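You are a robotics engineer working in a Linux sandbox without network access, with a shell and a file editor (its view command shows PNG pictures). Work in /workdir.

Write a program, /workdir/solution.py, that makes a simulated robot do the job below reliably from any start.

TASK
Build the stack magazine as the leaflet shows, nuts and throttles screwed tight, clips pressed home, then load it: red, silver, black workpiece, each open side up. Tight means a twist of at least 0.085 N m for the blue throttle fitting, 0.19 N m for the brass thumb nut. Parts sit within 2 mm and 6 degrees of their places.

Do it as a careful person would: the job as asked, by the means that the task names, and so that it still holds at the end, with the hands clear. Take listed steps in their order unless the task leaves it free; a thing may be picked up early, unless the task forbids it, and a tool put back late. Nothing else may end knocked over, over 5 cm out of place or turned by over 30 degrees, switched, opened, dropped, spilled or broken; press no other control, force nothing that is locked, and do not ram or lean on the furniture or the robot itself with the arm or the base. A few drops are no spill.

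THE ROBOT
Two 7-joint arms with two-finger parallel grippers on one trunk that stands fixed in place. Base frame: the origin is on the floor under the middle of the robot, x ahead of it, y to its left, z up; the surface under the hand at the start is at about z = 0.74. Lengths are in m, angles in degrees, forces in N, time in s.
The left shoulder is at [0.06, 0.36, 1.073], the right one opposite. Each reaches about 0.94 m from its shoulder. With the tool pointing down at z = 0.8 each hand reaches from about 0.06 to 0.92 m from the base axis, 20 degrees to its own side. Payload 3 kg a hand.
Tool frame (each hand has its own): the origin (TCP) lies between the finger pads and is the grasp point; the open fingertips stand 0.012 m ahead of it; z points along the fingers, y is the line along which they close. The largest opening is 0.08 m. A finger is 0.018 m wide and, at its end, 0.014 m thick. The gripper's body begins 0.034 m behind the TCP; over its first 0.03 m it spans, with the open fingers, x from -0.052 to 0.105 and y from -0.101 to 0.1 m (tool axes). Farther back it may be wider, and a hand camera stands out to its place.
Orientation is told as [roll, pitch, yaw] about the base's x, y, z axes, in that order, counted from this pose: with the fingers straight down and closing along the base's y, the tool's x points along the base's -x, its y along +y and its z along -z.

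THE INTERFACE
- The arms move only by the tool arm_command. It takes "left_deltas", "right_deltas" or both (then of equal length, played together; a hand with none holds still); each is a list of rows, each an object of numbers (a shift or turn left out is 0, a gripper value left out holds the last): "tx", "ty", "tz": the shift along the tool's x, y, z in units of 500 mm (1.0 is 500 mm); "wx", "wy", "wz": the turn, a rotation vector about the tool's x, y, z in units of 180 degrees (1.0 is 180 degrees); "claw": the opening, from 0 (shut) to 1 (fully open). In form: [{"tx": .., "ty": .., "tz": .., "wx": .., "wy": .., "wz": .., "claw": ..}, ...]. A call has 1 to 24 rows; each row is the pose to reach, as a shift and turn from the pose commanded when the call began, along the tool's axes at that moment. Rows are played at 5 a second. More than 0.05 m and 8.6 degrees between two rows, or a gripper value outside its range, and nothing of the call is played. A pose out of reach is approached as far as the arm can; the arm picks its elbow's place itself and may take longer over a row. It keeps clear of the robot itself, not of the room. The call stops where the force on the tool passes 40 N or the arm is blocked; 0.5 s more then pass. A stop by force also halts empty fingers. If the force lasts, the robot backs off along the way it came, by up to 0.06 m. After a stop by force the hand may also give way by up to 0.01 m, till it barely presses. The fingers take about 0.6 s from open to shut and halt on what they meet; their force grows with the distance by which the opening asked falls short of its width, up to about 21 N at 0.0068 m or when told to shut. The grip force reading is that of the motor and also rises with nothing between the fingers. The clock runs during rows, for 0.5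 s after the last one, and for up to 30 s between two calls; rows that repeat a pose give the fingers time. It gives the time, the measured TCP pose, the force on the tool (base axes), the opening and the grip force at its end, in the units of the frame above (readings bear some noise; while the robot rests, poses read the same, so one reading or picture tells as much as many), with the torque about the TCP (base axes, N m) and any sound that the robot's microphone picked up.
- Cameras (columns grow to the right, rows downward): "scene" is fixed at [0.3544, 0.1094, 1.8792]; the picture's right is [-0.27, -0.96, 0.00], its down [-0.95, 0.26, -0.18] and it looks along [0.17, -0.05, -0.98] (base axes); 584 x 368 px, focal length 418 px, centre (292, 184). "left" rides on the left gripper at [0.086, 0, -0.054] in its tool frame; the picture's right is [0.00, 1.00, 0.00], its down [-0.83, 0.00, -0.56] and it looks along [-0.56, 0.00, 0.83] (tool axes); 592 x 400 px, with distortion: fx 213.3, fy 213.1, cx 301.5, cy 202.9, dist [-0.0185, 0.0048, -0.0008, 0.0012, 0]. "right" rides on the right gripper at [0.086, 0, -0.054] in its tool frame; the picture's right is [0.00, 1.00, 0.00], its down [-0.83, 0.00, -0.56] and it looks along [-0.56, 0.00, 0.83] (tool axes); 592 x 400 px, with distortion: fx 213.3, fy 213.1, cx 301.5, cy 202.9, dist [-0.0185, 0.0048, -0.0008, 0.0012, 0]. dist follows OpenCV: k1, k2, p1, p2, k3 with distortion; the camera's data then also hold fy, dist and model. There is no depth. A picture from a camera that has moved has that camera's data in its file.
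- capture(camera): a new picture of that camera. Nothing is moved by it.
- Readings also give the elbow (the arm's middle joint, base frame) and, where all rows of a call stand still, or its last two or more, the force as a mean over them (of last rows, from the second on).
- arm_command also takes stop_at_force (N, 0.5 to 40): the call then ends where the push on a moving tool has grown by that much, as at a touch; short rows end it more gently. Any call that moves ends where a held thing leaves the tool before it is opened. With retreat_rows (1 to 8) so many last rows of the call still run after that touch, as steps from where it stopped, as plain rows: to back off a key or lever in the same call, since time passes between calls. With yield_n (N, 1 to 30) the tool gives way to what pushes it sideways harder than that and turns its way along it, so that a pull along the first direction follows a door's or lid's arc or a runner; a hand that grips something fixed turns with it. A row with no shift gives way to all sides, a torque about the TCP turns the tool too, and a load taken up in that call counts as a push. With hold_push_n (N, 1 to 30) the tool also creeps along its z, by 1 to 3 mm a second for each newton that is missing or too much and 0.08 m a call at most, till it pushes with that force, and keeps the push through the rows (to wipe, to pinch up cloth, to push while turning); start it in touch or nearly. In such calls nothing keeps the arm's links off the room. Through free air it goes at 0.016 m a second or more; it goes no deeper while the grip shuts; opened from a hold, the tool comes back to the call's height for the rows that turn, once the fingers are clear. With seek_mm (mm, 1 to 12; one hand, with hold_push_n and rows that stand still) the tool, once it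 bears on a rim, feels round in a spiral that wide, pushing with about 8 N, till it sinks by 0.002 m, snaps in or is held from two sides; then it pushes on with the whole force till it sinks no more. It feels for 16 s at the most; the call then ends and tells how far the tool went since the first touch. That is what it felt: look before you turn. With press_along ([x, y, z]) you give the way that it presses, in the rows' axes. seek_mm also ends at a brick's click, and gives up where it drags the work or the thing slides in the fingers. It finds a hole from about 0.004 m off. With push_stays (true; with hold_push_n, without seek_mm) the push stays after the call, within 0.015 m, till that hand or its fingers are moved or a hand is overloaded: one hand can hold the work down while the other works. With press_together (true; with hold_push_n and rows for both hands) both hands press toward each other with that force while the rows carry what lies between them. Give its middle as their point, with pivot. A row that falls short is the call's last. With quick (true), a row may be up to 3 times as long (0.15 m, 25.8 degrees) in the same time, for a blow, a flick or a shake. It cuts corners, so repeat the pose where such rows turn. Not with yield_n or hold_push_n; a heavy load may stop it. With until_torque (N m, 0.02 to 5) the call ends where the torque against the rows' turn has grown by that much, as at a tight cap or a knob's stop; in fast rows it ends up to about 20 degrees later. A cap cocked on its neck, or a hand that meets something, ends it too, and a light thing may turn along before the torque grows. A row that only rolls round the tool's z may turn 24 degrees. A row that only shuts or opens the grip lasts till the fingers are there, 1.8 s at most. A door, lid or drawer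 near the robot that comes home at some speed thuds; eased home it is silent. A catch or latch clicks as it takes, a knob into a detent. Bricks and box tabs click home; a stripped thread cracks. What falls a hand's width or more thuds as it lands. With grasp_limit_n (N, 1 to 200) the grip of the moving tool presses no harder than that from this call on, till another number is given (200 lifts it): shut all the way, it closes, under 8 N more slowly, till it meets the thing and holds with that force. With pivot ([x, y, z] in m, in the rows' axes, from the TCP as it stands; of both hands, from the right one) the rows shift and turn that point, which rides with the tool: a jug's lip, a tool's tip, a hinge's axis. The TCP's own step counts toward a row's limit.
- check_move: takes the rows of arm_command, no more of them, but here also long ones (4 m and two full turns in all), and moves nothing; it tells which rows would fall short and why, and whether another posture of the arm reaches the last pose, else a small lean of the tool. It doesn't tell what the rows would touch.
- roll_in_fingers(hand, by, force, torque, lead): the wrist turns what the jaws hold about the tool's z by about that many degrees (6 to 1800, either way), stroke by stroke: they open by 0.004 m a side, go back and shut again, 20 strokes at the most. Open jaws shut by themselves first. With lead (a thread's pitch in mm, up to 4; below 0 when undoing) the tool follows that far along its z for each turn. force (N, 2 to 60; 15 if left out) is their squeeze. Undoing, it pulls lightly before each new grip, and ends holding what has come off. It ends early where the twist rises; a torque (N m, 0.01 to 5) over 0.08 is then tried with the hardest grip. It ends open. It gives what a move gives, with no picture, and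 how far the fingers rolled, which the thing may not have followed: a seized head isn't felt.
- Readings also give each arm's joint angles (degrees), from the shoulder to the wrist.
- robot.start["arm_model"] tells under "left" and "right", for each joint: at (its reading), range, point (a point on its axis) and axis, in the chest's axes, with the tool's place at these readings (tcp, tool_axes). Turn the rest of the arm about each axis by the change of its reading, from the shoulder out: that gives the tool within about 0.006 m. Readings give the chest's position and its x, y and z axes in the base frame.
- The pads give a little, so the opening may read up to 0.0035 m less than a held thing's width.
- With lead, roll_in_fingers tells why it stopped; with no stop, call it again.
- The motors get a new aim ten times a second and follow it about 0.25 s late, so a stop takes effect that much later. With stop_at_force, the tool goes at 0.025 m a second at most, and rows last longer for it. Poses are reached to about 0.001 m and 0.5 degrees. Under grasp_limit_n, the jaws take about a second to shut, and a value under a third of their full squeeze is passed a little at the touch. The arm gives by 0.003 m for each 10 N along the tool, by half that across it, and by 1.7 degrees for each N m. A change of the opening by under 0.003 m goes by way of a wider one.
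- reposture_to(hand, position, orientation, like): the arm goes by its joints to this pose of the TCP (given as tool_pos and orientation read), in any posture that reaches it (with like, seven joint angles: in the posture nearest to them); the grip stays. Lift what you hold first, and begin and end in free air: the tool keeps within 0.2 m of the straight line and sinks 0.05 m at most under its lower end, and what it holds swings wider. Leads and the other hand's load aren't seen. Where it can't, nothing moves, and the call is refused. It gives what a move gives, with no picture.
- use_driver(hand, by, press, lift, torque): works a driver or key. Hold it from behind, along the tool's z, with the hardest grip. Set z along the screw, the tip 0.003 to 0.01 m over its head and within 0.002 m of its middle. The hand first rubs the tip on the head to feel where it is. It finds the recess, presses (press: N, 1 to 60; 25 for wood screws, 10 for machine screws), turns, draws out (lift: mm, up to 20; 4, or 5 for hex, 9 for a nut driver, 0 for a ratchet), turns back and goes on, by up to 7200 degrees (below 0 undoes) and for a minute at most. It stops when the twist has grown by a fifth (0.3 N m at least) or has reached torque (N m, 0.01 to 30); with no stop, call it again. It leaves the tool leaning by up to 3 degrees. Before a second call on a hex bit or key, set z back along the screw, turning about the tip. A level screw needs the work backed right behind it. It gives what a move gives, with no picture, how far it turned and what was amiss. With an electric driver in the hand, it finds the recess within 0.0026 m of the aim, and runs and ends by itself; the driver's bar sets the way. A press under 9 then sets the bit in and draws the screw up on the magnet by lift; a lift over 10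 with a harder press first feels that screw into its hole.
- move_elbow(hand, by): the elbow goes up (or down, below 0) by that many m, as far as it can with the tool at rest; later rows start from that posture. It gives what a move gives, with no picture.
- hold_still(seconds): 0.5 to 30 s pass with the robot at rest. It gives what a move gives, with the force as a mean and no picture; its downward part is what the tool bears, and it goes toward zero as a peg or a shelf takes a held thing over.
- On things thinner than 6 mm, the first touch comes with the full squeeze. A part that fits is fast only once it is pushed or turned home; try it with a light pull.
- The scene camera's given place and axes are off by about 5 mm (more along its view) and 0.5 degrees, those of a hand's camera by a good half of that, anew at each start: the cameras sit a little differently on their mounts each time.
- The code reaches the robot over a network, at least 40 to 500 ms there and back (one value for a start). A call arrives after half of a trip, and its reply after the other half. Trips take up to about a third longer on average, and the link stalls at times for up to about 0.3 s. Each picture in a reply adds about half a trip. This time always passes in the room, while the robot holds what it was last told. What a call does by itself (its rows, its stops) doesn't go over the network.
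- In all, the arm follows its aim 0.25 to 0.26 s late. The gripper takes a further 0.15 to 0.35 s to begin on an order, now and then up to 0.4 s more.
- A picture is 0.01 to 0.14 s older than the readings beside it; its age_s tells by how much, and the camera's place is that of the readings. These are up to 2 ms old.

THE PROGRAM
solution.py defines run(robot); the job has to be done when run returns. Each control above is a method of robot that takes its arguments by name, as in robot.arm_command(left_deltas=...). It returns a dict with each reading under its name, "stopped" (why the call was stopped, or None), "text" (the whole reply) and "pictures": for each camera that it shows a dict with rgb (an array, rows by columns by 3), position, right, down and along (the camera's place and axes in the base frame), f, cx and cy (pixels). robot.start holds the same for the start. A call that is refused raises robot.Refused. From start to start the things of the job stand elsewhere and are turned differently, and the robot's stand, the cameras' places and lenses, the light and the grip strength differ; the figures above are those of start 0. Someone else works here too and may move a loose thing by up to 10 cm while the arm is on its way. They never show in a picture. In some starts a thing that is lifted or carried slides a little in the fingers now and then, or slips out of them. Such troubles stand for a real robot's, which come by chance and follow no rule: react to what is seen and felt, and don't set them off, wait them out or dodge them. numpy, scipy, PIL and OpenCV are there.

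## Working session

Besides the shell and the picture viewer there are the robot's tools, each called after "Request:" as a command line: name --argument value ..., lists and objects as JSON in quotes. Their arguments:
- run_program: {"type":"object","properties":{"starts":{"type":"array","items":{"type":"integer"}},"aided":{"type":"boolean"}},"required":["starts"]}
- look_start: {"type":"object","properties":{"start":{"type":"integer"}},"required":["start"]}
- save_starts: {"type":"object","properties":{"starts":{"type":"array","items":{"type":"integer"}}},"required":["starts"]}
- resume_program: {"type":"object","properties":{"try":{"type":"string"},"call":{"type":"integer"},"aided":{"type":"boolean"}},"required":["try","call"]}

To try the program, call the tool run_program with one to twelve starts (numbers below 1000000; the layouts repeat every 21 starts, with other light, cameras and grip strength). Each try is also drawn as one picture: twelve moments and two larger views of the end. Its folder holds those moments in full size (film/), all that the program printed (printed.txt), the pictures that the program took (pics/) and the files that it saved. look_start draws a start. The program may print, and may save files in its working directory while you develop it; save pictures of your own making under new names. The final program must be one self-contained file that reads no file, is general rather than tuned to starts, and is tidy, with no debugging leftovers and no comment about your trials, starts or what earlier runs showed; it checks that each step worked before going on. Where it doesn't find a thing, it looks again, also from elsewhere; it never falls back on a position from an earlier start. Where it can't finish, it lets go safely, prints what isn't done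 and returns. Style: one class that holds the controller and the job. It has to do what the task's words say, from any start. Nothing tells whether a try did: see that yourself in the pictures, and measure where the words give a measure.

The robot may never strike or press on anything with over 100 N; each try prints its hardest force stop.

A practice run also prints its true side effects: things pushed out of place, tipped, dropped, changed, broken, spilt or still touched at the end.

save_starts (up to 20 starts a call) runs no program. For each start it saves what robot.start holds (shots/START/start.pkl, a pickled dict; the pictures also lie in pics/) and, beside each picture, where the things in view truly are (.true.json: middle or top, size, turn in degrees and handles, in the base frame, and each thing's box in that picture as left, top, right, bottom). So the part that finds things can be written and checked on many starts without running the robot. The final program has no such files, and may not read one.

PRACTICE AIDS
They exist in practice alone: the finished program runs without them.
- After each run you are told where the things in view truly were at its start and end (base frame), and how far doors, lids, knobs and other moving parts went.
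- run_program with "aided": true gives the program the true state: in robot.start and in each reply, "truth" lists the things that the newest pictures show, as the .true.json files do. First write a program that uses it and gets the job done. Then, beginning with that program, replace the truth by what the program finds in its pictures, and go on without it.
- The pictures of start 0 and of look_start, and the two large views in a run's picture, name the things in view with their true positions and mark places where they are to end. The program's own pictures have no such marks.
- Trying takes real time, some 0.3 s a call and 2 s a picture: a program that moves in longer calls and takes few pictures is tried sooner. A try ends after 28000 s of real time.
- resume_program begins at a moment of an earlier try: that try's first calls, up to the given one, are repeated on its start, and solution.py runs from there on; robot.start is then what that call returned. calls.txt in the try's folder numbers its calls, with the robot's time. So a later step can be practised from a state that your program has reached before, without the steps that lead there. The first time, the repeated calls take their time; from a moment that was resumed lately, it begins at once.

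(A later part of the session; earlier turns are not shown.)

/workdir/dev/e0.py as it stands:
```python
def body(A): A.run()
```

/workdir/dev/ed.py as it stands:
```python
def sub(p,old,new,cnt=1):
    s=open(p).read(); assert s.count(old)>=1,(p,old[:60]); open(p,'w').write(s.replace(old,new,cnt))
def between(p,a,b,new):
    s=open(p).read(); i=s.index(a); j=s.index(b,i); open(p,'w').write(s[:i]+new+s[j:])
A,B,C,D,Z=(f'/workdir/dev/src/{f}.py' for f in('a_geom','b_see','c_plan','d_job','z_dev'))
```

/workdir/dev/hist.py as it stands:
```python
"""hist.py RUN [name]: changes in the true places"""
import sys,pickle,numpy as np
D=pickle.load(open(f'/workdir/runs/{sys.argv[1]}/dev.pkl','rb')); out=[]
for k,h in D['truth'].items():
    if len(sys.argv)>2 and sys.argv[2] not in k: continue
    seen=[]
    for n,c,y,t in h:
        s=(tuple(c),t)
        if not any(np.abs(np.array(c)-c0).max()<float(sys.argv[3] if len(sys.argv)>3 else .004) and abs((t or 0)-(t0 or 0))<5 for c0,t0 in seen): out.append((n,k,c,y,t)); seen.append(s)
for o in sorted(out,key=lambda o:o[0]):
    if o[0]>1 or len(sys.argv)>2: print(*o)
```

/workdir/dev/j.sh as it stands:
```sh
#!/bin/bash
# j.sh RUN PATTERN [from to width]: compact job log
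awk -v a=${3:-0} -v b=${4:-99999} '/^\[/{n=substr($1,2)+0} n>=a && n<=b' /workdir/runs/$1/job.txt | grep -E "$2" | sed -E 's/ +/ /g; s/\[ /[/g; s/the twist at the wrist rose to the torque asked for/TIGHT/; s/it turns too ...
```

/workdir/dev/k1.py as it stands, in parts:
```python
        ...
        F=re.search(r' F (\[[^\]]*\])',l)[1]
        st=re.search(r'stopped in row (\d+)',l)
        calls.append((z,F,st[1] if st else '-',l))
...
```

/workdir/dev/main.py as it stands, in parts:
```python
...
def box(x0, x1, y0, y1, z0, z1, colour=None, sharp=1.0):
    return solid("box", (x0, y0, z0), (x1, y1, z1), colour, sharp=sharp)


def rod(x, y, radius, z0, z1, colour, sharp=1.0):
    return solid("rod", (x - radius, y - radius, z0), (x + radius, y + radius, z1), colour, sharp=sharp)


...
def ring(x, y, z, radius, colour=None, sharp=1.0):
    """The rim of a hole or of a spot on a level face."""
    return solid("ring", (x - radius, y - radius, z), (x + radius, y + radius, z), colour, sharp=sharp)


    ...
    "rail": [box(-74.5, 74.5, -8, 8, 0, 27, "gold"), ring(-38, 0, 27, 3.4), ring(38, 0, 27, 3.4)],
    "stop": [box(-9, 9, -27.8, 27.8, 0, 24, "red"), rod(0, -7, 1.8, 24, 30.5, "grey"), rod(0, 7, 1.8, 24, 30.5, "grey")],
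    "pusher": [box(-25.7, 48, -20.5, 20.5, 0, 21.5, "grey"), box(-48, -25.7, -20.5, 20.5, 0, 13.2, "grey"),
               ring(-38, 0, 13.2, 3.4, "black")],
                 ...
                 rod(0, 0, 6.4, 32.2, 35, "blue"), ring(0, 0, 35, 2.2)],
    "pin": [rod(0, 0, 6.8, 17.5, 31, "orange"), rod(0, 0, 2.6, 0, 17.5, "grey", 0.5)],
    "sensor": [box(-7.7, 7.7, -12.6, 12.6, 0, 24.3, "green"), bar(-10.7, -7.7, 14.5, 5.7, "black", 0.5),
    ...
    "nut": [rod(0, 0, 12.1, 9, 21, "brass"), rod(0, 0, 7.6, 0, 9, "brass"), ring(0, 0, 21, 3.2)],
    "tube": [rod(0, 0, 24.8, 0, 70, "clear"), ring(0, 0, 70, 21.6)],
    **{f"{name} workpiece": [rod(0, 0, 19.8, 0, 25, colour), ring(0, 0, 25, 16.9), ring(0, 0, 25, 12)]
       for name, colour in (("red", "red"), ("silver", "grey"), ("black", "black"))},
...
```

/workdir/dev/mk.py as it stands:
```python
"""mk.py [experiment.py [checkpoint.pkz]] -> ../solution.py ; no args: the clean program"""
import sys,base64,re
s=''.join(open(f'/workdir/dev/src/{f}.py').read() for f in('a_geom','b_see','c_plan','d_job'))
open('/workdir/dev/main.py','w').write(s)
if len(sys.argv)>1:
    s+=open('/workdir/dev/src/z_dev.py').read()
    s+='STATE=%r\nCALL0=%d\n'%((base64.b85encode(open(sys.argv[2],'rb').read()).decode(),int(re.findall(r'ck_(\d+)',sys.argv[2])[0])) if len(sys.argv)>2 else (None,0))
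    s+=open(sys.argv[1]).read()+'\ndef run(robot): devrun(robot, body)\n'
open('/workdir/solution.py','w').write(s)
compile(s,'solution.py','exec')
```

```bash
cd /workdir/dev; python - <<'EOF'
from ed import *
sub(A,'[rod(0, 0, 24.8, 0, 70, "clear"), ring(0, 0, 70, 21.6)]','[rod(0, 0, 25, 0, 70, "clear"), ring(0, 0, 70, 21.9)]')
sub(A,'rod(0, 0, 19.8, 0, 25, colour)','rod(0, 0, 19.55, 0, 25, colour)')
sub(A,'rod(0, 0, 6.8, 17.5, 31, "orange")','rod(0, 0, 6.9, 17.5, 31.5, "orange")')
sub(A,'box(-9, 9, -27.8, 27.8, 0, 24, "red")','box(-8.8, 8.8, -27.6, 27.6, 0, 24, "red")')
sub(A,'box(-25.7, 48, -20.5, 20.5, 0, 21.5, "grey"), box(-48, -25.7, -20.5, 20.5, 0, 13.2, "grey")','box(-25.7, 48, -20.3, 20.3, 0, 21.5, "grey"), box(-48, -25.7, -20.3, 20.3, 0, 13.2, "grey")')
EOF
python mk.py e0.py
```

```text
(no output)
```

Request:
run_program --starts '[84,85,88,89,92,94,96,100,86,98,102,93]' --aided true

```text
start 84: the program ran to its end; ended at 1462 s after 450 calls; force stops 0; side effects: none; picture: runs/028_start84/film.png
truly, at the start (base frame, m): feeder base plate middle [0.7, 0.075, 0.771], turned -90.0 degrees; gold guide rail middle [0.74, 0.362, 0.753], turned -90.0 degrees; gold guide rail middle [0.887, 0.417, 0.753], turned 89.0 degrees; white pusher middle [0.678, 0.366, 0.751], turned -77.0 degrees; orange link pin middle [0.505, 0.301, 0.756], turned -92.0 degrees; red end stop middle [0.839, 0.369, 0.756], turned -179.0 degrees; blue tube bridge middle [0.843, -0.23, 0.75], turned 39.0 degrees; clear magazine tube middle [0.595, -0.113, 0.775], turned 138.0 degrees; red workpiece middle [0.526, -0.235, 0.752], turned 150.0 degrees; silver workpiece middle [0.713, -0.173, 0.752], turned 11.0 degrees; black workpiece middle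 [0.603, -0.253, 0.752], turned -51.0 degrees; push cylinder middle [0.555, 0.32, 0.751], turned -97.0 degrees; blue throttle fitting middle [0.789, -0.081, 0.757], turned 171.0 degrees; blue throttle fitting middle [0.623, 0.08, 0.757], turned 8.0 degrees; black reed switch middle [0.543, 0.022, 0.772], turned -91.0 degrees; black reed switch middle [0.542, -0.024, 0.772], turned -91.0 degrees
truly, at the end (base frame, m): feeder base plate middle [0.699, 0.075, 0.771], turned -90.0 degrees; gold guide rail middle [0.669, -0.005, 0.767], turned -90.0 degrees; gold guide rail middle [0.729, -0.005, 0.767], turned 89.0 degrees; white pusher middle [0.699, 0.065, 0.765], turned -89.0 degrees; orange link pin middle [0.699, 0.103, 0.774], turned -122.0 degrees; red end stop middle [0.699, -0.091, 0.77], turned 90.0 degrees; blue tube bridge middle [0.699, -0.006, 0.791], turned 90.0 degrees; clear magazine tube middle [0.7, -0.005, 0.824], turned 153.0 degrees; red workpiece middle [0.7, -0.006, 0.766], turned 180.0 degrees; silver workpiece middle [0.699, -0.006, 0.791], turned 26.0 degrees; black workpiece middle [0.7, -0.006, 0.816], turned -36.0 degrees; push cylinder middle [0.699, 0.167, 0.771], turned -90.0 degrees; blue throttle fitting middle [0.699, 0.141, 0.793], turned -168.0 degrees; blue throttle fitting middle [0.699, 0.229, 0.793], turned -28.0 degrees; black reed switch middle [0.699, 0.165, 0.779], turned -90.0 degrees; black reed switch middle [0.699, 0.205, 0.779], turned -90.0 degrees
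The magazine is built and loaded.

start 85: the program ran to its end; ended at 1266 s after 410 calls; force stops 0; side effects: none; picture: runs/028_start85/film.png
truly, at the start (base frame, m): feeder base plate middle [0.67, 0.041, 0.771], turned -91.0 degrees; gold guide rail middle [0.883, 0.305, 0.753], turned -11.0 degrees; gold guide rail middle [0.439, 0.279, 0.753], turned -101.0 degrees; white pusher middle [0.649, 0.369, 0.751], turned 24.0 degrees; orange link pin middle [0.755, 0.137, 0.756], turned -103.0 degrees; red end stop middle [0.744, 0.319, 0.756], turned 130.0 degrees; blue tube bridge middle [0.72, -0.25, 0.75], turned -90.0 degrees; clear magazine tube middle [0.598, -0.197, 0.775], turned 1.0 degrees; red workpiece middle [0.721, -0.402, 0.752], turned 114.0 degrees; silver workpiece middle [0.443, -0.259, 0.752], turned 83.0 degrees; black workpiece middle [0.571, -0.133, 0.752], turned -178.0 degrees; push cylinder middle [0.561, 0.34, 0.751], turned -93.0 degrees; blue throttle fitting middle [0.588, -0.079, 0.757], turned -112.0 degrees; blue throttle fitting middle [0.43, 0.005, 0.757], turned -101.0 degrees; black reed switch middle [0.485, 0.0, 0.772], turned -88.0 degrees; black reed switch middle [0.487, -0.046, 0.772], turned -88.0 degrees
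truly, at the end (base frame, m): feeder base plate middle [0.668, 0.04, 0.771], turned -91.0 degrees; gold guide rail middle [0.697, -0.04, 0.767], turned -91.0 degrees; gold guide rail middle [0.638, -0.039, 0.767], turned -90.0 degrees; white pusher middle [0.669, 0.031, 0.765], turned -90.0 degrees; orange link pin middle [0.669, 0.069, 0.774], turned 17.0 degrees; red end stop middle [0.667, -0.125, 0.77], turned 90.0 degrees; blue tube bridge middle [0.667, -0.04, 0.791], turned -91.0 degrees; clear magazine tube middle [0.668, -0.04, 0.824], turned 15.0 degrees; red workpiece middle [0.668, -0.04, 0.766], turned 144.0 degrees; silver workpiece middle [0.668, -0.041, 0.791], turned 97.0 degrees; black workpiece middle [0.668, -0.04, 0.816], turned -148.0 degrees; push cylinder middle [0.669, 0.133, 0.771], turned -90.0 degrees; blue throttle fitting middle [0.669, 0.106, 0.793], turned -15.0 degrees; blue throttle fitting middle [0.67, 0.194, 0.793], turned -145.0 degrees; black reed switch middle [0.669, 0.13, 0.779], turned -92.0 degrees; black reed switch middle [0.669, 0.17, 0.779], turned -90.0 degrees
The magazine is built and loaded.

start 88: the program ran to its end; ended at 1467 s after 458 calls; force stops 0; side effects: none; picture: runs/028_start88/film.png
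truly, at the start (base frame, m): feeder base plate middle [0.768, -0.005, 0.771], turned -90.0 degrees; gold guide rail middle [0.893, 0.284, 0.753], turned -86.0 degrees; gold guide rail middle [0.785, 0.292, 0.753], turned -76.0 degrees; white pusher middle [0.647, 0.169, 0.751], turned 175.0 degrees; orange link pin middle [0.682, -0.165, 0.756], turned 129.0 degrees; red end stop middle [0.684, 0.041, 0.756], turned 17.0 degrees; blue tube bridge middle [0.896, -0.379, 0.75], turned 24.0 degrees; clear magazine tube middle [0.711, -0.259, 0.775], turned -173.0 degrees; red workpiece middle [0.608, -0.238, 0.752], turned 97.0 degrees; silver workpiece middle [0.77, -0.351, 0.752], turned -39.0 degrees; black workpiece middle [0.669, -0.37, 0.752], turned 173.0 degrees; push cylinder middle [0.522, 0.113, 0.751], turned -86.0 degrees; blue throttle fitting middle [0.606, 0.227, 0.757], turned -112.0 degrees; blue throttle fitting middle [0.64, 0.109, 0.757], turned -4.0 degrees; black reed switch middle [0.589, -0.072, 0.772], turned -90.0 degrees; black reed switch middle [0.589, -0.118, 0.772], turned -90.0 degrees
truly, at the end (base frame, m): feeder base plate middle [0.766, -0.006, 0.771], turned -90.0 degrees; gold guide rail middle [0.796, -0.085, 0.767], turned -90.0 degrees; gold guide rail middle [0.737, -0.085, 0.767], turned -90.0 degrees; white pusher middle [0.766, -0.015, 0.765], turned -90.0 degrees; orange link pin middle [0.766, 0.023, 0.774], turned 100.0 degrees; red end stop middle [0.766, -0.17, 0.77], turned -90.0 degrees; blue tube bridge middle [0.766, -0.085, 0.791], turned 90.0 degrees; clear magazine tube middle [0.766, -0.086, 0.824], turned -173.0 degrees; red workpiece middle [0.766, -0.087, 0.766], turned 98.0 degrees; silver workpiece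 middle [0.766, -0.086, 0.791], turned -24.0 degrees; black workpiece middle [0.766, -0.086, 0.816], turned -172.0 degrees; push cylinder middle [0.766, 0.087, 0.771], turned -90.0 degrees; blue throttle fitting middle [0.766, 0.148, 0.793], turned -108.0 degrees; blue throttle fitting middle [0.766, 0.06, 0.793], turned 61.0 degrees; black reed switch middle [0.766, 0.084, 0.779], turned -90.0 degrees; black reed switch middle [0.766, 0.124, 0.779], turned -90.0 degrees
The magazine is built and loaded.

start 89: the program ran to its end; ended at 1419 s after 453 calls; force stops 0; side effects: none; picture: runs/028_start89/film.png
truly, at the start (base frame, m): feeder base plate middle [0.707, 0.033, 0.771], turned -89.0 degrees; gold guide rail middle [0.693, 0.405, 0.753], turned 2.0 degrees; gold guide rail middle [0.923, 0.315, 0.753], turned 163.0 degrees; white pusher middle [0.55, 0.335, 0.751], turned 106.0 degrees; orange link pin middle [0.591, 0.153, 0.756], turned 127.0 degrees; red end stop middle [0.703, 0.314, 0.756], turned -3.0 degrees; blue tube bridge middle [0.762, -0.216, 0.75], turned -92.0 degrees; clear magazine tube middle [0.698, -0.317, 0.775], turned -78.0 degrees; red workpiece middle [0.585, -0.154, 0.752], turned -158.0 degrees; silver workpiece middle [0.799, -0.324, 0.752], turned 81.0 degrees; black workpiece middle [0.546, -0.224, 0.752], turned 81.0 degrees; push cylinder middle [0.618, 0.276, 0.751], turned -97.0 degrees; blue throttle fitting middle [0.58, 0.047, 0.757], turned 111.0 degrees; blue throttle fitting middle [0.802, 0.311, 0.757], turned 72.0 degrees; black reed switch middle [0.527, 0.005, 0.772], turned -90.0 degrees; black reed switch middle [0.527, -0.041, 0.772], turned -90.0 degrees
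truly, at the end (base frame, m): feeder base plate middle [0.706, 0.033, 0.771], turned -89.0 degrees; gold guide rail middle [0.677, -0.047, 0.767], turned -89.0 degrees; gold guide rail middle [0.737, -0.047, 0.767], turned 91.0 degrees; white pusher middle [0.707, 0.023, 0.765], turned -90.0 degrees; orange link pin middle [0.707, 0.061, 0.774], turned 81.0 degrees; red end stop middle [0.708, -0.132, 0.77], turned 90.0 degrees; blue tube bridge middle [0.707, -0.047, 0.791], turned -89.0 degrees; clear magazine tube middle [0.707, -0.048, 0.824], turned -47.0 degrees; red workpiece middle [0.706, -0.049, 0.766], turned -143.0 degrees; silver workpiece middle [0.707, -0.048, 0.791], turned 111.0 degrees; black workpiece middle [0.707, -0.048, 0.816], turned 97.0 degrees; push cylinder middle [0.705, 0.125, 0.771], turned -89.0 degrees; blue throttle fitting middle [0.706, 0.099, 0.793], turned 54.0 degrees; blue throttle fitting middle [0.705, 0.187, 0.793], turned 63.0 degrees; black reed switch middle [0.705, 0.123, 0.779], turned -89.0 degrees; black reed switch middle [0.705, 0.163, 0.779], turned -89.0 degrees
The magazine is built and loaded.

start 92: the program ran to its end; ended at 1544 s after 514 calls; force stops 0; side effects: none; picture: runs/028_start92/film.png
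truly, at the start (base frame, m): feeder base plate middle [0.73, 0.0, 0.771], turned -89.0 degrees; gold guide rail middle [0.619, 0.207, 0.753], turned -81.0 degrees; gold guide rail middle [0.811, 0.297, 0.753], turned -84.0 degrees; white pusher middle [0.905, 0.311, 0.751], turned -108.0 degrees; orange link pin middle [0.526, -0.082, 0.756], turned -129.0 degrees; red end stop middle [0.558, 0.348, 0.756], turned -25.0 degrees; blue tube bridge middle [0.941, -0.294, 0.75], turned -104.0 degrees; clear magazine tube middle [0.838, -0.332, 0.775], turned 145.0 degrees; red workpiece middle [0.654, -0.299, 0.752], turned 88.0 degrees; silver workpiece middle [0.556, -0.261, 0.752], turned -92.0 degrees; black workpiece middle [0.728, -0.278, 0.752], turned 112.0 degrees; push cylinder middle [0.682, 0.401, 0.751], turned 6.0 degrees; blue throttle fitting middle [0.498, 0.094, 0.757], turned 75.0 degrees; blue throttle fitting middle [0.834, 0.041, 0.757], turned -38.0 degrees; black reed switch middle [0.603, -0.079, 0.772], turned -88.0 degrees; black reed switch middle [0.605, -0.125, 0.772], turned -88.0 degrees
truly, at the end (base frame, m): feeder base plate middle [0.727, -0.001, 0.771], turned -90.0 degrees; gold guide rail middle [0.698, -0.08, 0.767], turned -90.0 degrees; gold guide rail middle [0.757, -0.08, 0.767], turned -90.0 degrees; white pusher middle [0.727, -0.011, 0.765], turned -90.0 degrees; orange link pin middle [0.727, 0.027, 0.774], turned -114.0 degrees; red end stop middle [0.728, -0.166, 0.77], turned 91.0 degrees; blue tube bridge middle [0.728, -0.08, 0.791], turned -89.0 degrees; clear magazine tube middle [0.727, -0.08, 0.824], turned 175.0 degrees; red workpiece middle [0.728, -0.081, 0.766], turned 104.0 degrees; silver workpiece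 middle [0.727, -0.081, 0.791], turned -92.0 degrees; black workpiece middle [0.728, -0.081, 0.816], turned 143.0 degrees; push cylinder middle [0.726, 0.092, 0.771], turned -89.0 degrees; blue throttle fitting middle [0.725, 0.153, 0.793], turned 95.0 degrees; blue throttle fitting middle [0.727, 0.065, 0.793], turned 41.0 degrees; black reed switch middle [0.726, 0.089, 0.779], turned -88.0 degrees; black reed switch middle [0.726, 0.129, 0.779], turned -90.0 degrees
The magazine is built and loaded.

start 94: the program ran to its end; ended at 1649 s after 504 calls; force stops 0; side effects: none; picture: runs/028_start94/film.png
truly, at the start (base frame, m): feeder base plate middle [0.588, 0.037, 0.771], turned 93.0 degrees; gold guide rail middle [0.59, 0.341, 0.753], turned -100.0 degrees; gold guide rail middle [0.76, 0.372, 0.753], turned -115.0 degrees; white pusher middle [0.46, 0.417, 0.751], turned -164.0 degrees; orange link pin middle [0.388, -0.349, 0.756], turned -26.0 degrees; red end stop middle [0.479, 0.203, 0.756], turned 93.0 degrees; blue tube bridge middle [0.63, -0.249, 0.75], turned -89.0 degrees; clear magazine tube middle [0.526, -0.245, 0.775], turned 66.0 degrees; red workpiece middle [0.714, -0.301, 0.752], turned -77.0 degrees; silver workpiece middle [0.421, -0.182, 0.752], turned 40.0 degrees; black workpiece middle [0.379, -0.279, 0.752], turned 168.0 degrees; push cylinder middle [0.394, 0.283, 0.751], turned -75.0 degrees; blue throttle fitting middle [0.473, 0.058, 0.757], turned 166.0 degrees; blue throttle fitting middle [0.686, 0.301, 0.757], turned 179.0 degrees; black reed switch middle [0.408, -0.024, 0.772], turned -88.0 degrees; black reed switch middle [0.41, -0.07, 0.772], turned -88.0 degrees
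truly, at the end (base frame, m): feeder base plate middle [0.584, 0.036, 0.771], turned 94.0 degrees; gold guide rail middle [0.608, 0.117, 0.767], turned -86.0 degrees; gold guide rail middle [0.549, 0.114, 0.767], turned -87.0 degrees; white pusher middle [0.583, 0.045, 0.765], turned 93.0 degrees; orange link pin middle [0.585, 0.008, 0.774], turned 7.0 degrees; red end stop middle [0.574, 0.2, 0.77], turned 94.0 degrees; blue tube bridge middle [0.579, 0.116, 0.791], turned -86.0 degrees; clear magazine tube middle [0.578, 0.116, 0.824], turned 101.0 degrees; silver workpiece middle [0.579, 0.115, 0.791], turned 74.0 degrees; black workpiece middle [0.578, 0.116, 0.816], turned -159.0 degrees; push cylinder middle [0.59, -0.056, 0.771], turned 94.0 degrees; blue throttle fitting middle [0.588, -0.03, 0.793], turned 160.0 degrees; blue throttle fitting middle [0.594, -0.118, 0.793], turned 143.0 degrees; black reed switch middle [0.592, -0.094, 0.779], turned -86.0 degrees; black reed switch middle [0.589, -0.054, 0.779], turned -86.0 degrees; green light sensor middle [0.574, 0.199, 0.79], turned 94.0 degrees
The magazine is built and loaded.

start 96: the program ran to its end; ended at 1535 s after 440 calls; force stops 0; side effects: none; picture: runs/028_start96/film.png
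truly, at the start (base frame, m): feeder base plate middle [0.747, 0.085, 0.771], turned -91.0 degrees; gold guide rail middle [0.755, 0.382, 0.753], turned -91.0 degrees; gold guide rail middle [0.889, 0.39, 0.753], turned 180.0 degrees; white pusher middle [0.71, 0.365, 0.751], turned -90.0 degrees; orange link pin middle [0.519, 0.026, 0.756], turned 109.0 degrees; red end stop middle [0.532, 0.286, 0.756], turned 26.0 degrees; blue tube bridge middle [0.81, -0.206, 0.75], turned -96.0 degrees; clear magazine tube middle [0.562, -0.069, 0.775], turned -74.0 degrees; red workpiece middle [0.846, 0.164, 0.752], turned -24.0 degrees; silver workpiece middle [0.814, -0.318, 0.752], turned 116.0 degrees; black workpiece middle [0.587, -0.195, 0.752], turned 79.0 degrees; push cylinder middle [0.601, 0.366, 0.751], turned -90.0 degrees; blue throttle fitting middle [0.653, -0.036, 0.757], turned 2.0 degrees; blue throttle fitting middle [0.66, 0.225, 0.757], turned -74.0 degrees; black reed switch middle [0.603, 0.079, 0.772], turned -87.0 degrees; black reed switch middle [0.606, 0.033, 0.772], turned -87.0 degrees
truly, at the end (base frame, m): feeder base plate middle [0.737, 0.086, 0.771], turned -93.0 degrees; gold guide rail middle [0.763, 0.005, 0.767], turned -93.0 degrees; gold guide rail middle [0.703, 0.008, 0.767], turned 87.0 degrees; white pusher middle [0.736, 0.077, 0.765], turned -94.0 degrees; red end stop middle [0.728, -0.079, 0.77], turned 87.0 degrees; blue tube bridge middle [0.732, 0.006, 0.791], turned -93.0 degrees; clear magazine tube middle [0.733, 0.006, 0.824], turned -60.0 degrees; red workpiece middle [0.733, 0.007, 0.766], turned 2.0 degrees; silver workpiece middle [0.734, 0.007, 0.791], turned 142.0 degrees; black workpiece middle [0.733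, 0.006, 0.816], turned 92.0 degrees; push cylinder middle [0.742, 0.179, 0.771], turned -93.0 degrees; blue throttle fitting middle [0.741, 0.152, 0.793], turned -43.0 degrees; blue throttle fitting middle [0.746, 0.24, 0.793], turned -89.0 degrees; black reed switch middle [0.742, 0.176, 0.779], turned -95.0 degrees; black reed switch middle [0.744, 0.216, 0.779], turned -94.0 degrees; green light sensor middle [0.728, -0.077, 0.79], turned -92.0 degrees
The magazine is built and loaded.

start 100: the program ran to its end; ended at 914 s after 326 calls; force stops 0; side effects: none; picture: runs/028_start100/film.png
truly, at the start (base frame, m): feeder base plate middle [0.74, -0.049, 0.771], turned -91.0 degrees; gold guide rail middle [0.752, 0.228, 0.753], turned -106.0 degrees; gold guide rail middle [0.91, 0.235, 0.753], turned 174.0 degrees; white pusher middle [0.584, 0.118, 0.751], turned -61.0 degrees; orange link pin middle [0.861, 0.112, 0.756], turned -31.0 degrees; red end stop middle [0.649, -0.069, 0.756], turned -18.0 degrees; blue tube bridge middle [0.788, -0.352, 0.75], turned -84.0 degrees; clear magazine tube middle [0.667, -0.296, 0.775], turned -17.0 degrees; red workpiece middle [0.885, -0.483, 0.752], turned 142.0 degrees; silver workpiece middle [0.528, -0.263, 0.752], turned -12.0 degrees; black workpiece middle [0.603, -0.399, 0.752], turned -90.0 degrees; push cylinder middle [0.589, 0.248, 0.751], turned -38.0 degrees; blue throttle fitting middle [0.524, 0.002, 0.757], turned -58.0 degrees; blue throttle fitting middle [0.644, 0.017, 0.757], turned 166.0 degrees; black reed switch middle [0.58, -0.125, 0.772], turned -91.0 degrees; black reed switch middle [0.579, -0.171, 0.772], turned -91.0 degrees
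truly, at the end (base frame, m): feeder base plate middle [0.74, -0.049, 0.771], turned -91.0 degrees; gold guide rail middle [0.708, -0.128, 0.767], turned -91.0 degrees; gold guide rail middle [0.768, -0.13, 0.767], turned 88.0 degrees; white pusher middle [0.739, -0.059, 0.765], turned -91.0 degrees; orange link pin middle [0.74, -0.02, 0.774], turned -77.0 degrees; red end stop middle [0.737, -0.214, 0.77], turned -91.0 degrees; blue tube bridge middle [0.788, -0.352, 0.75], turned -84.0 degrees; clear magazine tube middle [0.667, -0.296, 0.775], turned -17.0 degrees; red workpiece middle [0.885, -0.483, 0.752], turned 142.0 degrees; silver workpiece middle [0.528, -0.263, 0.752], turned -12.0 degrees; black workpiece middle [0.603, -0.399, 0.752], turned -90.0 degrees; push cylinder middle [0.741, 0.043, 0.771], turned -91.0 degrees; blue throttle fitting middle [0.741, 0.017, 0.793], turned -116.0 degrees; blue throttle fitting middle [0.743, 0.105, 0.793], turned 139.0 degrees; black reed switch middle [0.742, 0.081, 0.779], turned -92.0 degrees; black reed switch middle [0.705, 0.062, 0.765], turned -91.0 degrees
Stopped: no hand can get at the reed. Not done: reed, bridge, nut, nut, tube, red workpiece, silver workpiece, black workpiece.

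start 86: the program ran to its end; ended at 1522 s after 432 calls; force stops 0; side effects: none; picture: runs/028_start86/film.png
truly, at the start (base frame, m): feeder base plate middle [0.7, -0.075, 0.771], turned -90.0 degrees; gold guide rail middle [0.695, 0.293, 0.753], turned 2.0 degrees; gold guide rail middle [0.931, 0.197, 0.753], turned 21.0 degrees; white pusher middle [0.62, 0.184, 0.751], turned -138.0 degrees; orange link pin middle [0.617, -0.072, 0.756], turned 56.0 degrees; red end stop middle [0.553, 0.086, 0.756], turned -97.0 degrees; blue tube bridge middle [0.851, -0.395, 0.75], turned -39.0 degrees; clear magazine tube middle [0.618, -0.422, 0.775], turned 51.0 degrees; red workpiece middle [0.483, -0.112, 0.752], turned -115.0 degrees; silver workpiece middle [0.652, -0.315, 0.752], turned 46.0 degrees; black workpiece middle [0.746, -0.346, 0.752], turned -105.0 degrees; push cylinder middle [0.536, 0.221, 0.751], turned -87.0 degrees; blue throttle fitting middle [0.462, 0.209, 0.757], turned 95.0 degrees; blue throttle fitting middle [0.618, -0.027, 0.757], turned -111.0 degrees; black reed switch middle [0.559, -0.124, 0.772], turned -90.0 degrees; black reed switch middle [0.559, -0.17, 0.772], turned -90.0 degrees
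truly, at the end (base frame, m): feeder base plate middle [0.697, -0.076, 0.771], turned -90.0 degrees; gold guide rail middle [0.667, -0.157, 0.767], turned -90.0 degrees; gold guide rail middle [0.726, -0.156, 0.767], turned -90.0 degrees; white pusher middle [0.697, -0.086, 0.765], turned -90.0 degrees; orange link pin middle [0.696, -0.048, 0.774], turned 116.0 degrees; red end stop middle [0.696, -0.242, 0.77], turned 90.0 degrees; blue tube bridge middle [0.697, -0.157, 0.791], turned 90.0 degrees; clear magazine tube middle [0.696, -0.157, 0.824], turned 67.0 degrees; red workpiece middle [0.696, -0.156, 0.766], turned -99.0 degrees; silver workpiece middle [0.696, -0.158, 0.791], turned 60.0 degrees; black workpiece middle [0.696, -0.157, 0.816], turned -105.0 degrees; push cylinder middle [0.697, 0.016, 0.771], turned -90.0 degrees; blue throttle fitting middle [0.697, 0.078, 0.793], turned 79.0 degrees; blue throttle fitting middle [0.697, -0.01, 0.793], turned -74.0 degrees; black reed switch middle [0.697, 0.054, 0.779], turned -90.0 degrees; black reed switch middle [0.697, 0.014, 0.779], turned -90.0 degrees
The magazine is built and loaded.

start 98: the program ran to its end; ended at 1473 s after 446 calls; force stops 0; side effects: none; picture: runs/028_start98/film.png
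truly, at the start (base frame, m): feeder base plate middle [0.713, -0.02, 0.771], turned -97.0 degrees; gold guide rail middle [0.715, 0.285, 0.753], turned -85.0 degrees; gold guide rail middle [0.91, 0.271, 0.753], turned 130.0 degrees; white pusher middle [0.644, 0.314, 0.751], turned -63.0 degrees; orange link pin middle [0.498, 0.284, 0.756], turned 12.0 degrees; red end stop middle [0.643, 0.211, 0.756], turned -69.0 degrees; blue tube bridge middle [0.766, -0.295, 0.75], turned -100.0 degrees; clear magazine tube middle [0.833, -0.402, 0.775], turned 130.0 degrees; red workpiece middle [0.508, -0.266, 0.752], turned -32.0 degrees; silver workpiece middle [0.589, -0.304, 0.752], turned 62.0 degrees; black workpiece middle [0.578, -0.217, 0.752], turned 31.0 degrees; push cylinder middle [0.559, 0.209, 0.751], turned -80.0 degrees; blue throttle fitting middle [0.601, -0.149, 0.757], turned 65.0 degrees; blue throttle fitting middle [0.487, 0.349, 0.757], turned -95.0 degrees; black reed switch middle [0.533, -0.059, 0.772], turned -86.0 degrees; black reed switch middle [0.537, -0.105, 0.772], turned -86.0 degrees
truly, at the end (base frame, m): feeder base plate middle [0.712, -0.02, 0.771], turned -97.0 degrees; gold guide rail middle [0.672, -0.096, 0.767], turned -97.0 degrees; gold guide rail middle [0.732, -0.103, 0.767], turned 83.0 degrees; white pusher middle [0.71, -0.03, 0.765], turned -97.0 degrees; orange link pin middle [0.715, 0.007, 0.774], turned 5.0 degrees; red end stop middle [0.691, -0.183, 0.77], turned -97.0 degrees; blue tube bridge middle [0.702, -0.1, 0.791], turned -97.0 degrees; clear magazine tube middle [0.703, -0.1, 0.824], turned -162.0 degrees; red workpiece middle [0.703, -0.1, 0.766], turned -24.0 degrees; silver workpiece middle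 [0.702, -0.101, 0.791], turned 84.0 degrees; black workpiece middle [0.703, -0.1, 0.816], turned 38.0 degrees; push cylinder middle [0.723, 0.072, 0.771], turned -97.0 degrees; blue throttle fitting middle [0.72, 0.045, 0.793], turned 58.0 degrees; blue throttle fitting middle [0.731, 0.133, 0.793], turned -128.0 degrees; black reed switch middle [0.728, 0.109, 0.779], turned -98.0 degrees; black reed switch middle [0.723, 0.069, 0.779], turned -97.0 degrees
The magazine is built and loaded.

start 102: the program ran to its end; ended at 1678 s after 499 calls; force stops 0; side effects: none; picture: runs/028_start102/film.png
truly, at the start (base frame, m): feeder base plate middle [0.719, -0.066, 0.771], turned -90.0 degrees; gold guide rail middle [0.928, 0.252, 0.753], turned 107.0 degrees; gold guide rail middle [0.799, 0.227, 0.753], turned -97.0 degrees; white pusher middle [0.68, 0.194, 0.751], turned -78.0 degrees; orange link pin middle [0.487, -0.382, 0.756], turned 80.0 degrees; red end stop middle [0.621, 0.301, 0.756], turned 146.0 degrees; blue tube bridge middle [0.881, -0.373, 0.75], turned -2.0 degrees; clear magazine tube middle [0.72, -0.42, 0.775], turned 70.0 degrees; red workpiece middle [0.758, -0.5, 0.752], turned 16.0 degrees; silver workpiece middle [0.573, -0.365, 0.752], turned 39.0 degrees; black workpiece middle [0.595, -0.284, 0.752], turned 109.0 degrees; push cylinder middle [0.566, 0.187, 0.751], turned -137.0 degrees; blue throttle fitting middle [0.454, 0.26, 0.757], turned 163.0 degrees; blue throttle fitting middle [0.807, 0.075, 0.757], turned 176.0 degrees; black reed switch middle [0.518, -0.157, 0.772], turned -81.0 degrees; black reed switch middle [0.526, -0.202, 0.772], turned -81.0 degrees
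truly, at the end (base frame, m): feeder base plate middle [0.715, -0.068, 0.771], turned -91.0 degrees; gold guide rail middle [0.744, -0.148, 0.767], turned 89.0 degrees; gold guide rail middle [0.685, -0.148, 0.767], turned -91.0 degrees; white pusher middle [0.715, -0.078, 0.765], turned -90.0 degrees; orange link pin middle [0.714, -0.04, 0.774], turned 124.0 degrees; red end stop middle [0.714, -0.233, 0.77], turned 89.0 degrees; blue tube bridge middle [0.713, -0.148, 0.791], turned 89.0 degrees; clear magazine tube middle [0.713, -0.148, 0.824], turned 84.0 degrees; red workpiece middle [0.714, -0.148, 0.766], turned 45.0 degrees; silver workpiece middle [0.713, -0.147, 0.791], turned 56.0 degrees; black workpiece middle [0.713, -0.149, 0.816], turned 109.0 degrees; push cylinder middle [0.716, 0.025, 0.771], turned -91.0 degrees; blue throttle fitting middle [0.717, 0.086, 0.793], turned 166.0 degrees; blue throttle fitting middle [0.715, -0.002, 0.793], turned 91.0 degrees; black reed switch middle [0.716, 0.062, 0.779], turned -91.0 degrees; black reed switch middle [0.716, 0.022, 0.779], turned -92.0 degrees
The magazine is built and loaded.

start 93: the program ran to its end; ended at 1567 s after 507 calls; force stops 0; side effects: none; picture: runs/028_start93/film.png
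truly, at the start (base frame, m): feeder base plate middle [0.7, -0.025, 0.771], turned -90.0 degrees; gold guide rail middle [0.732, 0.306, 0.753], turned -89.0 degrees; gold guide rail middle [0.856, 0.306, 0.753], turned -26.0 degrees; white pusher middle [0.584, 0.214, 0.751], turned 168.0 degrees; orange link pin middle [0.512, -0.027, 0.756], turned -61.0 degrees; red end stop middle [0.486, 0.222, 0.756], turned 80.0 degrees; blue tube bridge middle [0.777, -0.281, 0.75], turned -97.0 degrees; clear magazine tube middle [0.662, -0.274, 0.775], turned -88.0 degrees; red workpiece middle [0.902, -0.401, 0.752], turned -25.0 degrees; silver workpiece middle [0.57, -0.242, 0.752], turned 145.0 degrees; black workpiece middle [0.497, -0.227, 0.752], turned 125.0 degrees; push cylinder middle [0.518, 0.327, 0.751], turned -47.0 degrees; blue throttle fitting middle [0.487, 0.1, 0.757], turned 36.0 degrees; blue throttle fitting middle [0.528, -0.158, 0.757], turned -97.0 degrees; black reed switch middle [0.578, -0.036, 0.772], turned -100.0 degrees; black reed switch middle [0.57, -0.081, 0.772], turned -100.0 degrees
truly, at the end (base frame, m): feeder base plate middle [0.696, -0.025, 0.771], turned -90.0 degrees; gold guide rail middle [0.667, -0.106, 0.767], turned -90.0 degrees; gold guide rail middle [0.726, -0.105, 0.767], turned -90.0 degrees; white pusher middle [0.697, -0.035, 0.765], turned -90.0 degrees; orange link pin middle [0.696, 0.003, 0.774], turned -61.0 degrees; red end stop middle [0.697, -0.191, 0.77], turned -90.0 degrees; blue tube bridge middle [0.696, -0.106, 0.791], turned -90.0 degrees; clear magazine tube middle [0.696, -0.105, 0.824], turned -67.0 degrees; red workpiece middle [0.697, -0.105, 0.766], turned 20.0 degrees; silver workpiece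 middle [0.696, -0.105, 0.791], turned 161.0 degrees; black workpiece middle [0.696, -0.106, 0.816], turned 125.0 degrees; push cylinder middle [0.695, 0.067, 0.771], turned -89.0 degrees; blue throttle fitting middle [0.694, 0.129, 0.793], turned 55.0 degrees; blue throttle fitting middle [0.696, 0.041, 0.793], turned -81.0 degrees; black reed switch middle [0.695, 0.065, 0.779], turned -89.0 degrees; black reed switch middle [0.695, 0.105, 0.779], turned -89.0 degrees
The magazine is built and loaded.
```

```bash
cd /workdir/dev; ./j.sh 028_start100 . 284 400 170 | grep -v 'plate plate' | uniq | head -40; python hist.py 028_start100 reed | tail -12
```

```text
[286] heard snap
[286] release off [-0. -0.4 0.2]
[290] inspect sensor s0.90 c0.90 #2 d [1.4 0.2 1.9 0.1 0.9 0.2]
[290] == 9 reed t=825
[290] plan reed [578.7 -171. 761. ] -91 l lean 0 x 0 cost 3
[294] see reed s0.82 c0.86 d [-0.1 0.3 0. 0. 0. 0.5]
[299] picked gap 23.6
[300] !stop row 21 (left hand): the held thing left the tool
[300] !! call the reed slipped in the fingers
[300] == 9 reed t=852
[303] inspect reed s0.17 c.00 d [-0.1 0.5 0.3 -0.3 -0.1 0. ]
[309] !located reed [704.3 62.7 754.5] 89 ['[704.3 62.7 754.5] 89 m0.61 s0.69 c0.72', '[704.5 62.8 754.5] 88 m0.54 s0.65 c0.71', '[692.9 63.1 765. ] 86 tilt 90 m0.36 s0.4
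[309] plan reed [579.3 -125. 761. ] -91 l lean 0 x 0 cost 3
[311] see reed s0.77 c0.88 d [-0.3 -0. -0. 0. 0. -1. ]
[316] picked gap 23.4
[318] held reed s0.62 c0.80 d [-0.3 0.1 0.9 0.3 1.9 -0.3]
[318] base cylinder s0.60 c0.94 d [-0.1 0. 0. 0. 0. -0.1]
[321] heard snap
[321] release off [0.1 0.4 0.6]
[325] inspect reed s0.81 c0.66 d [-0.1 0.2 -0. 0.3 0.2 -0.4]
[325] == 10 reed t=904
[325] !! next_move no hand can get at the reed
[325] == 10 reed t=904
[325] !! next_move no hand can get at the reed
[325] == 10 reed t=904
[325] !! next_move no hand can get at the reed
[325] == 10 reed t=904
[325] !! next_move no hand can get at the reed
[325] == 10 reed t=904
[325] !! next_move no hand can get at the reed
[325] == 10 reed t=904
[325] !! next_move no hand can get at the reed
[326] end 10 sim 914.3 real 1051
1 black reed switch [0.58, -0.125, 0.772] -91.0 0
1 black reed switch [0.579, -0.171, 0.772] -91.0 0
299 black reed switch [0.579, -0.171, 0.798] -90.0 1
300 black reed switch [0.705, 0.062, 0.765] -91.0 0
316 black reed switch [0.58, -0.124, 0.797] -93.0 1
317 black reed switch [0.741, 0.081, 0.812] -92.0 1
319 black reed switch [0.742, 0.08, 0.8] -92.0 2
320 black reed switch [0.742, 0.081, 0.793] -92.0 2
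321 black reed switch [0.742, 0.081, 0.779] -92.0 1
```

```bash
cd /workdir/runs; for r in 028_*; do [ $r = 028_start100 ] && continue; echo "-- $r"; awk '/== /{name=$4} /!|seek|pop|drawn/{print name,$0}' $r/job.txt | sed -E 's/ +/ /g; s/\[ /[/g; s/it sank and bears again.*comm/sank/; s/; the commanded pose.*//; s/stopped in row/row/; s/0\.00/.00/g; s/ \[.\[.*//' | cut -c1-100; done
```

```text
-- 028_start102
rail [41] !not picked gap 26.8
rail [43] !unseen rail s0.05 c0.70 #1 d [19.6 -47.1 -0. -0. -0. 0.8]
rail [43] !not picked gap 80.1
rail [49] !located rail [860.7 278.5 740. ] 79
rail [49] !plan draw rail [860.7 278.5 740. ] 79 l lean 20 push 3.5 cost 110 -> [846.2 205. 740. ] 7
rail [57] drawn [854.5 235.2 740. ] 79
rail [57] !plan draw rail [854.5 235.2 740. ] 79 l lean 20 push 0 cost 23 -> [805.3 244.3 740. ] 80
rail [65] drawn [807.7 244.9 740. ] 75
rail [83] !plan draw rail [928.2 252.1 740. ] 106 l lean 40 push 0 cost 35 -> [911.4 241.6 740. ] 13
rail [91] drawn [906.2 242.1 740. ] 137
rail [121] seek [[-.0015, -.0009, -.0003]] sank 
throttle [250] roll 720.0 6 [716.5 -0.8 798.8] pop
throttle [253] !! screw the throttle did not come tight
bridge [359] seek [[-.001, 0.0, -.0041]] sank 
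-- 028_start84
rail [50] !plan draw rail [886.4 417.2 740. ] 89 l lean 30 push 0 cost 31 -> [867.3 412.3 740. ] 120
rail [58] drawn [876.6 416.6 740. ] -79
rail [58] !plan draw rail [876.6 416.6 740. ] -79 l lean 20 push 0 cost 29 -> [858.8 407.9 740. ] -4
rail [66] drawn [854.4 407.8 740. ] -47
rail [68] !neighbours gone ['stop']
rail [68] !not picked gap 80.2
rail [74] !located stop [790.7 392.9 740. ] 6
rail [89] seek [[.0007, -.0002, -.0083]] sank 
-- 028_start85
rail [66] seek [[-.002, .0006, -.0004]] sank 
pusher [104] seek [[-.0026, .0009, -0.0258]] sank 
cylinder [128] seek [[-.0002, -.0005, -.0035]] sank snap
pin [203] seek [[-.0005, .0001, -0.0145]] sank 
bridge [271] seek [[-.0013, -.0013, -.0024]] sank 
-- 028_start86
rail [51] !plan draw rail [930.4 196.9 740. ] 21 l lean 20 push 3.5 cost 32 -> [860.3 170.4 740. ] 2
rail [59] drawn [863.4 171.8 740. ] 22
rail [90] seek [[-.0013, .0002, -.0002]] sank 
nut [305] seek [[-.0003, .0008, -.0046]] sank 
-- 028_start88
rail [50] !plan draw rail [893.1 284.5 740. ] 94 l lean 30 push 0 cost 26 -> [843.2 281. 740. ] 94
rail [58] drawn [843.8 281.7 740. ] 90
cylinder [143] seek [[-.0003, -.0006, -.0036]] sank snap
throttle [194] roll 700.0 6 [766.9 60.6 798.8] it has come off its thread and is still held pop
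throttle [197] !! screw the throttle did not come tight
nut [330] seek [[-.0013, 0.0, 0.0]] sank 
-- 028_start89
rail [35] !not picked gap 79.8
throttle [165] roll 170.0 3 [705.3 187.9 799.5] it has come off its thread and is still held pop
throttle [168] !! screw the throttle did not come tight
-- 028_start92
rail [47] seek [[.0003, 0.0, -.0001]] sank 
pusher [139] seek [[.0016, .0024, -0.0261]] sank 
throttle [213] roll 710.0 6 [728.4 65.2 800. ] it has come off its thread and is still held pop
throttle [216] !! screw the throttle did not come tight
throttle [235] roll 2.0 2 [728.8 65.3 800.1] the twist at the wrist rose to the torque asked for pop
pin [261] seek [[-.0006, .0007, -.0081]] sank 
-- 028_start93
 [38] !located tube [582.3 -309.3 740. ] -0
rail [47] !stop row 16 (left hand): the held thing left the tool
rail [47] !! call the rail slipped in the fingers
rail [55] !located rail [732.5 106.2 754.1] 91
rail [81] !! call the rail slipped in the fingers
rail [87] !located rail [854.8 306.9 740. ] 153
pusher [141] seek [[0.0, -.0022, 0.0]] 
pusher [142] seek [[-.0022, .0033, -0.0258]] sank 
cylinder [167] seek [[.0006, -.0002, .0001]] sank 
cylinder [168] seek [[-.0015, .0003, .0001]] sank 
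throttle [232] roll 170.0 3 [697.6 41.5 799.6] it has come off its thread and is still held pop
throttle [235] !! screw the throttle did not come tight
throttle [254] roll 2.0 2 [696.5 41.6 801. ] the twist at the wrist rose to the torque asked for pop
pin [280] seek [[-.001, -.0003, -0.0146]] sank 
bridge [365] seek [[-.0009, -.0013, -.002]] sank 
tube [446] seek [[.0005, .0027, -.0001]] 
-- 028_start94
rail [47] seek [[-.0016, -.0008, -.0001]] sank 
stop [71] !unseen stop s0.14 c0.75 #1 d [-33.6 52.9 0. 0. 0. 164.5]
stop [71] !not picked gap 79.9
stop [77] !located stop [421.9 166.7 740. ] 85
throttle [190] roll 180.0 3 [595.5 -117.3 799.4] it has come off its thread and is still held pop
throttle [193] !! screw the throttle did not come tight
throttle [236] roll 720.0 5 [589.7 -30.6 799.6] pop
throttle [239] !! screw the throttle did not come tight
throttle [240] !reach ['far as the arm can: row 5 (row 5: joint 7 at its end (1 is at the shoulder);
throttle [242] !reach ['far as the arm can: row 1 (row 1: joint 7 at its end (1 is at the shoulder);
throttle [243] !reposture right
pin [279] seek [[-.0005, .0001, -.0001]] sank 
red [464] !located plate [583.5 35.7 740. ] 94
red [464] !plate plate s0.56 c0.84 d [2.4 -2.7 -0. -0. -0. -0.1]
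-- 028_start96
rail [79] seek [[-.0083, .0012, -.0002]] 
pusher [123] seek [[.0012, .0019, -0.0257]] sank 
pusher [124] seek [[-.0026, .0032, -.0005]] 
-- 028_start98
rail [47] seek [[.0003, -.0001, -.0001]] sank 
pusher [104] seek [[-.0023, .0027, -.0001]] 
tube [359] !unseen tube s0.05 c0.44 #1 d [20.3 -4.5 -0. -0. -0. -0. ]
tube [359] !not picked gap 79.6
tube [365] !located tube [892.6 -384.2 740. ] 0
```

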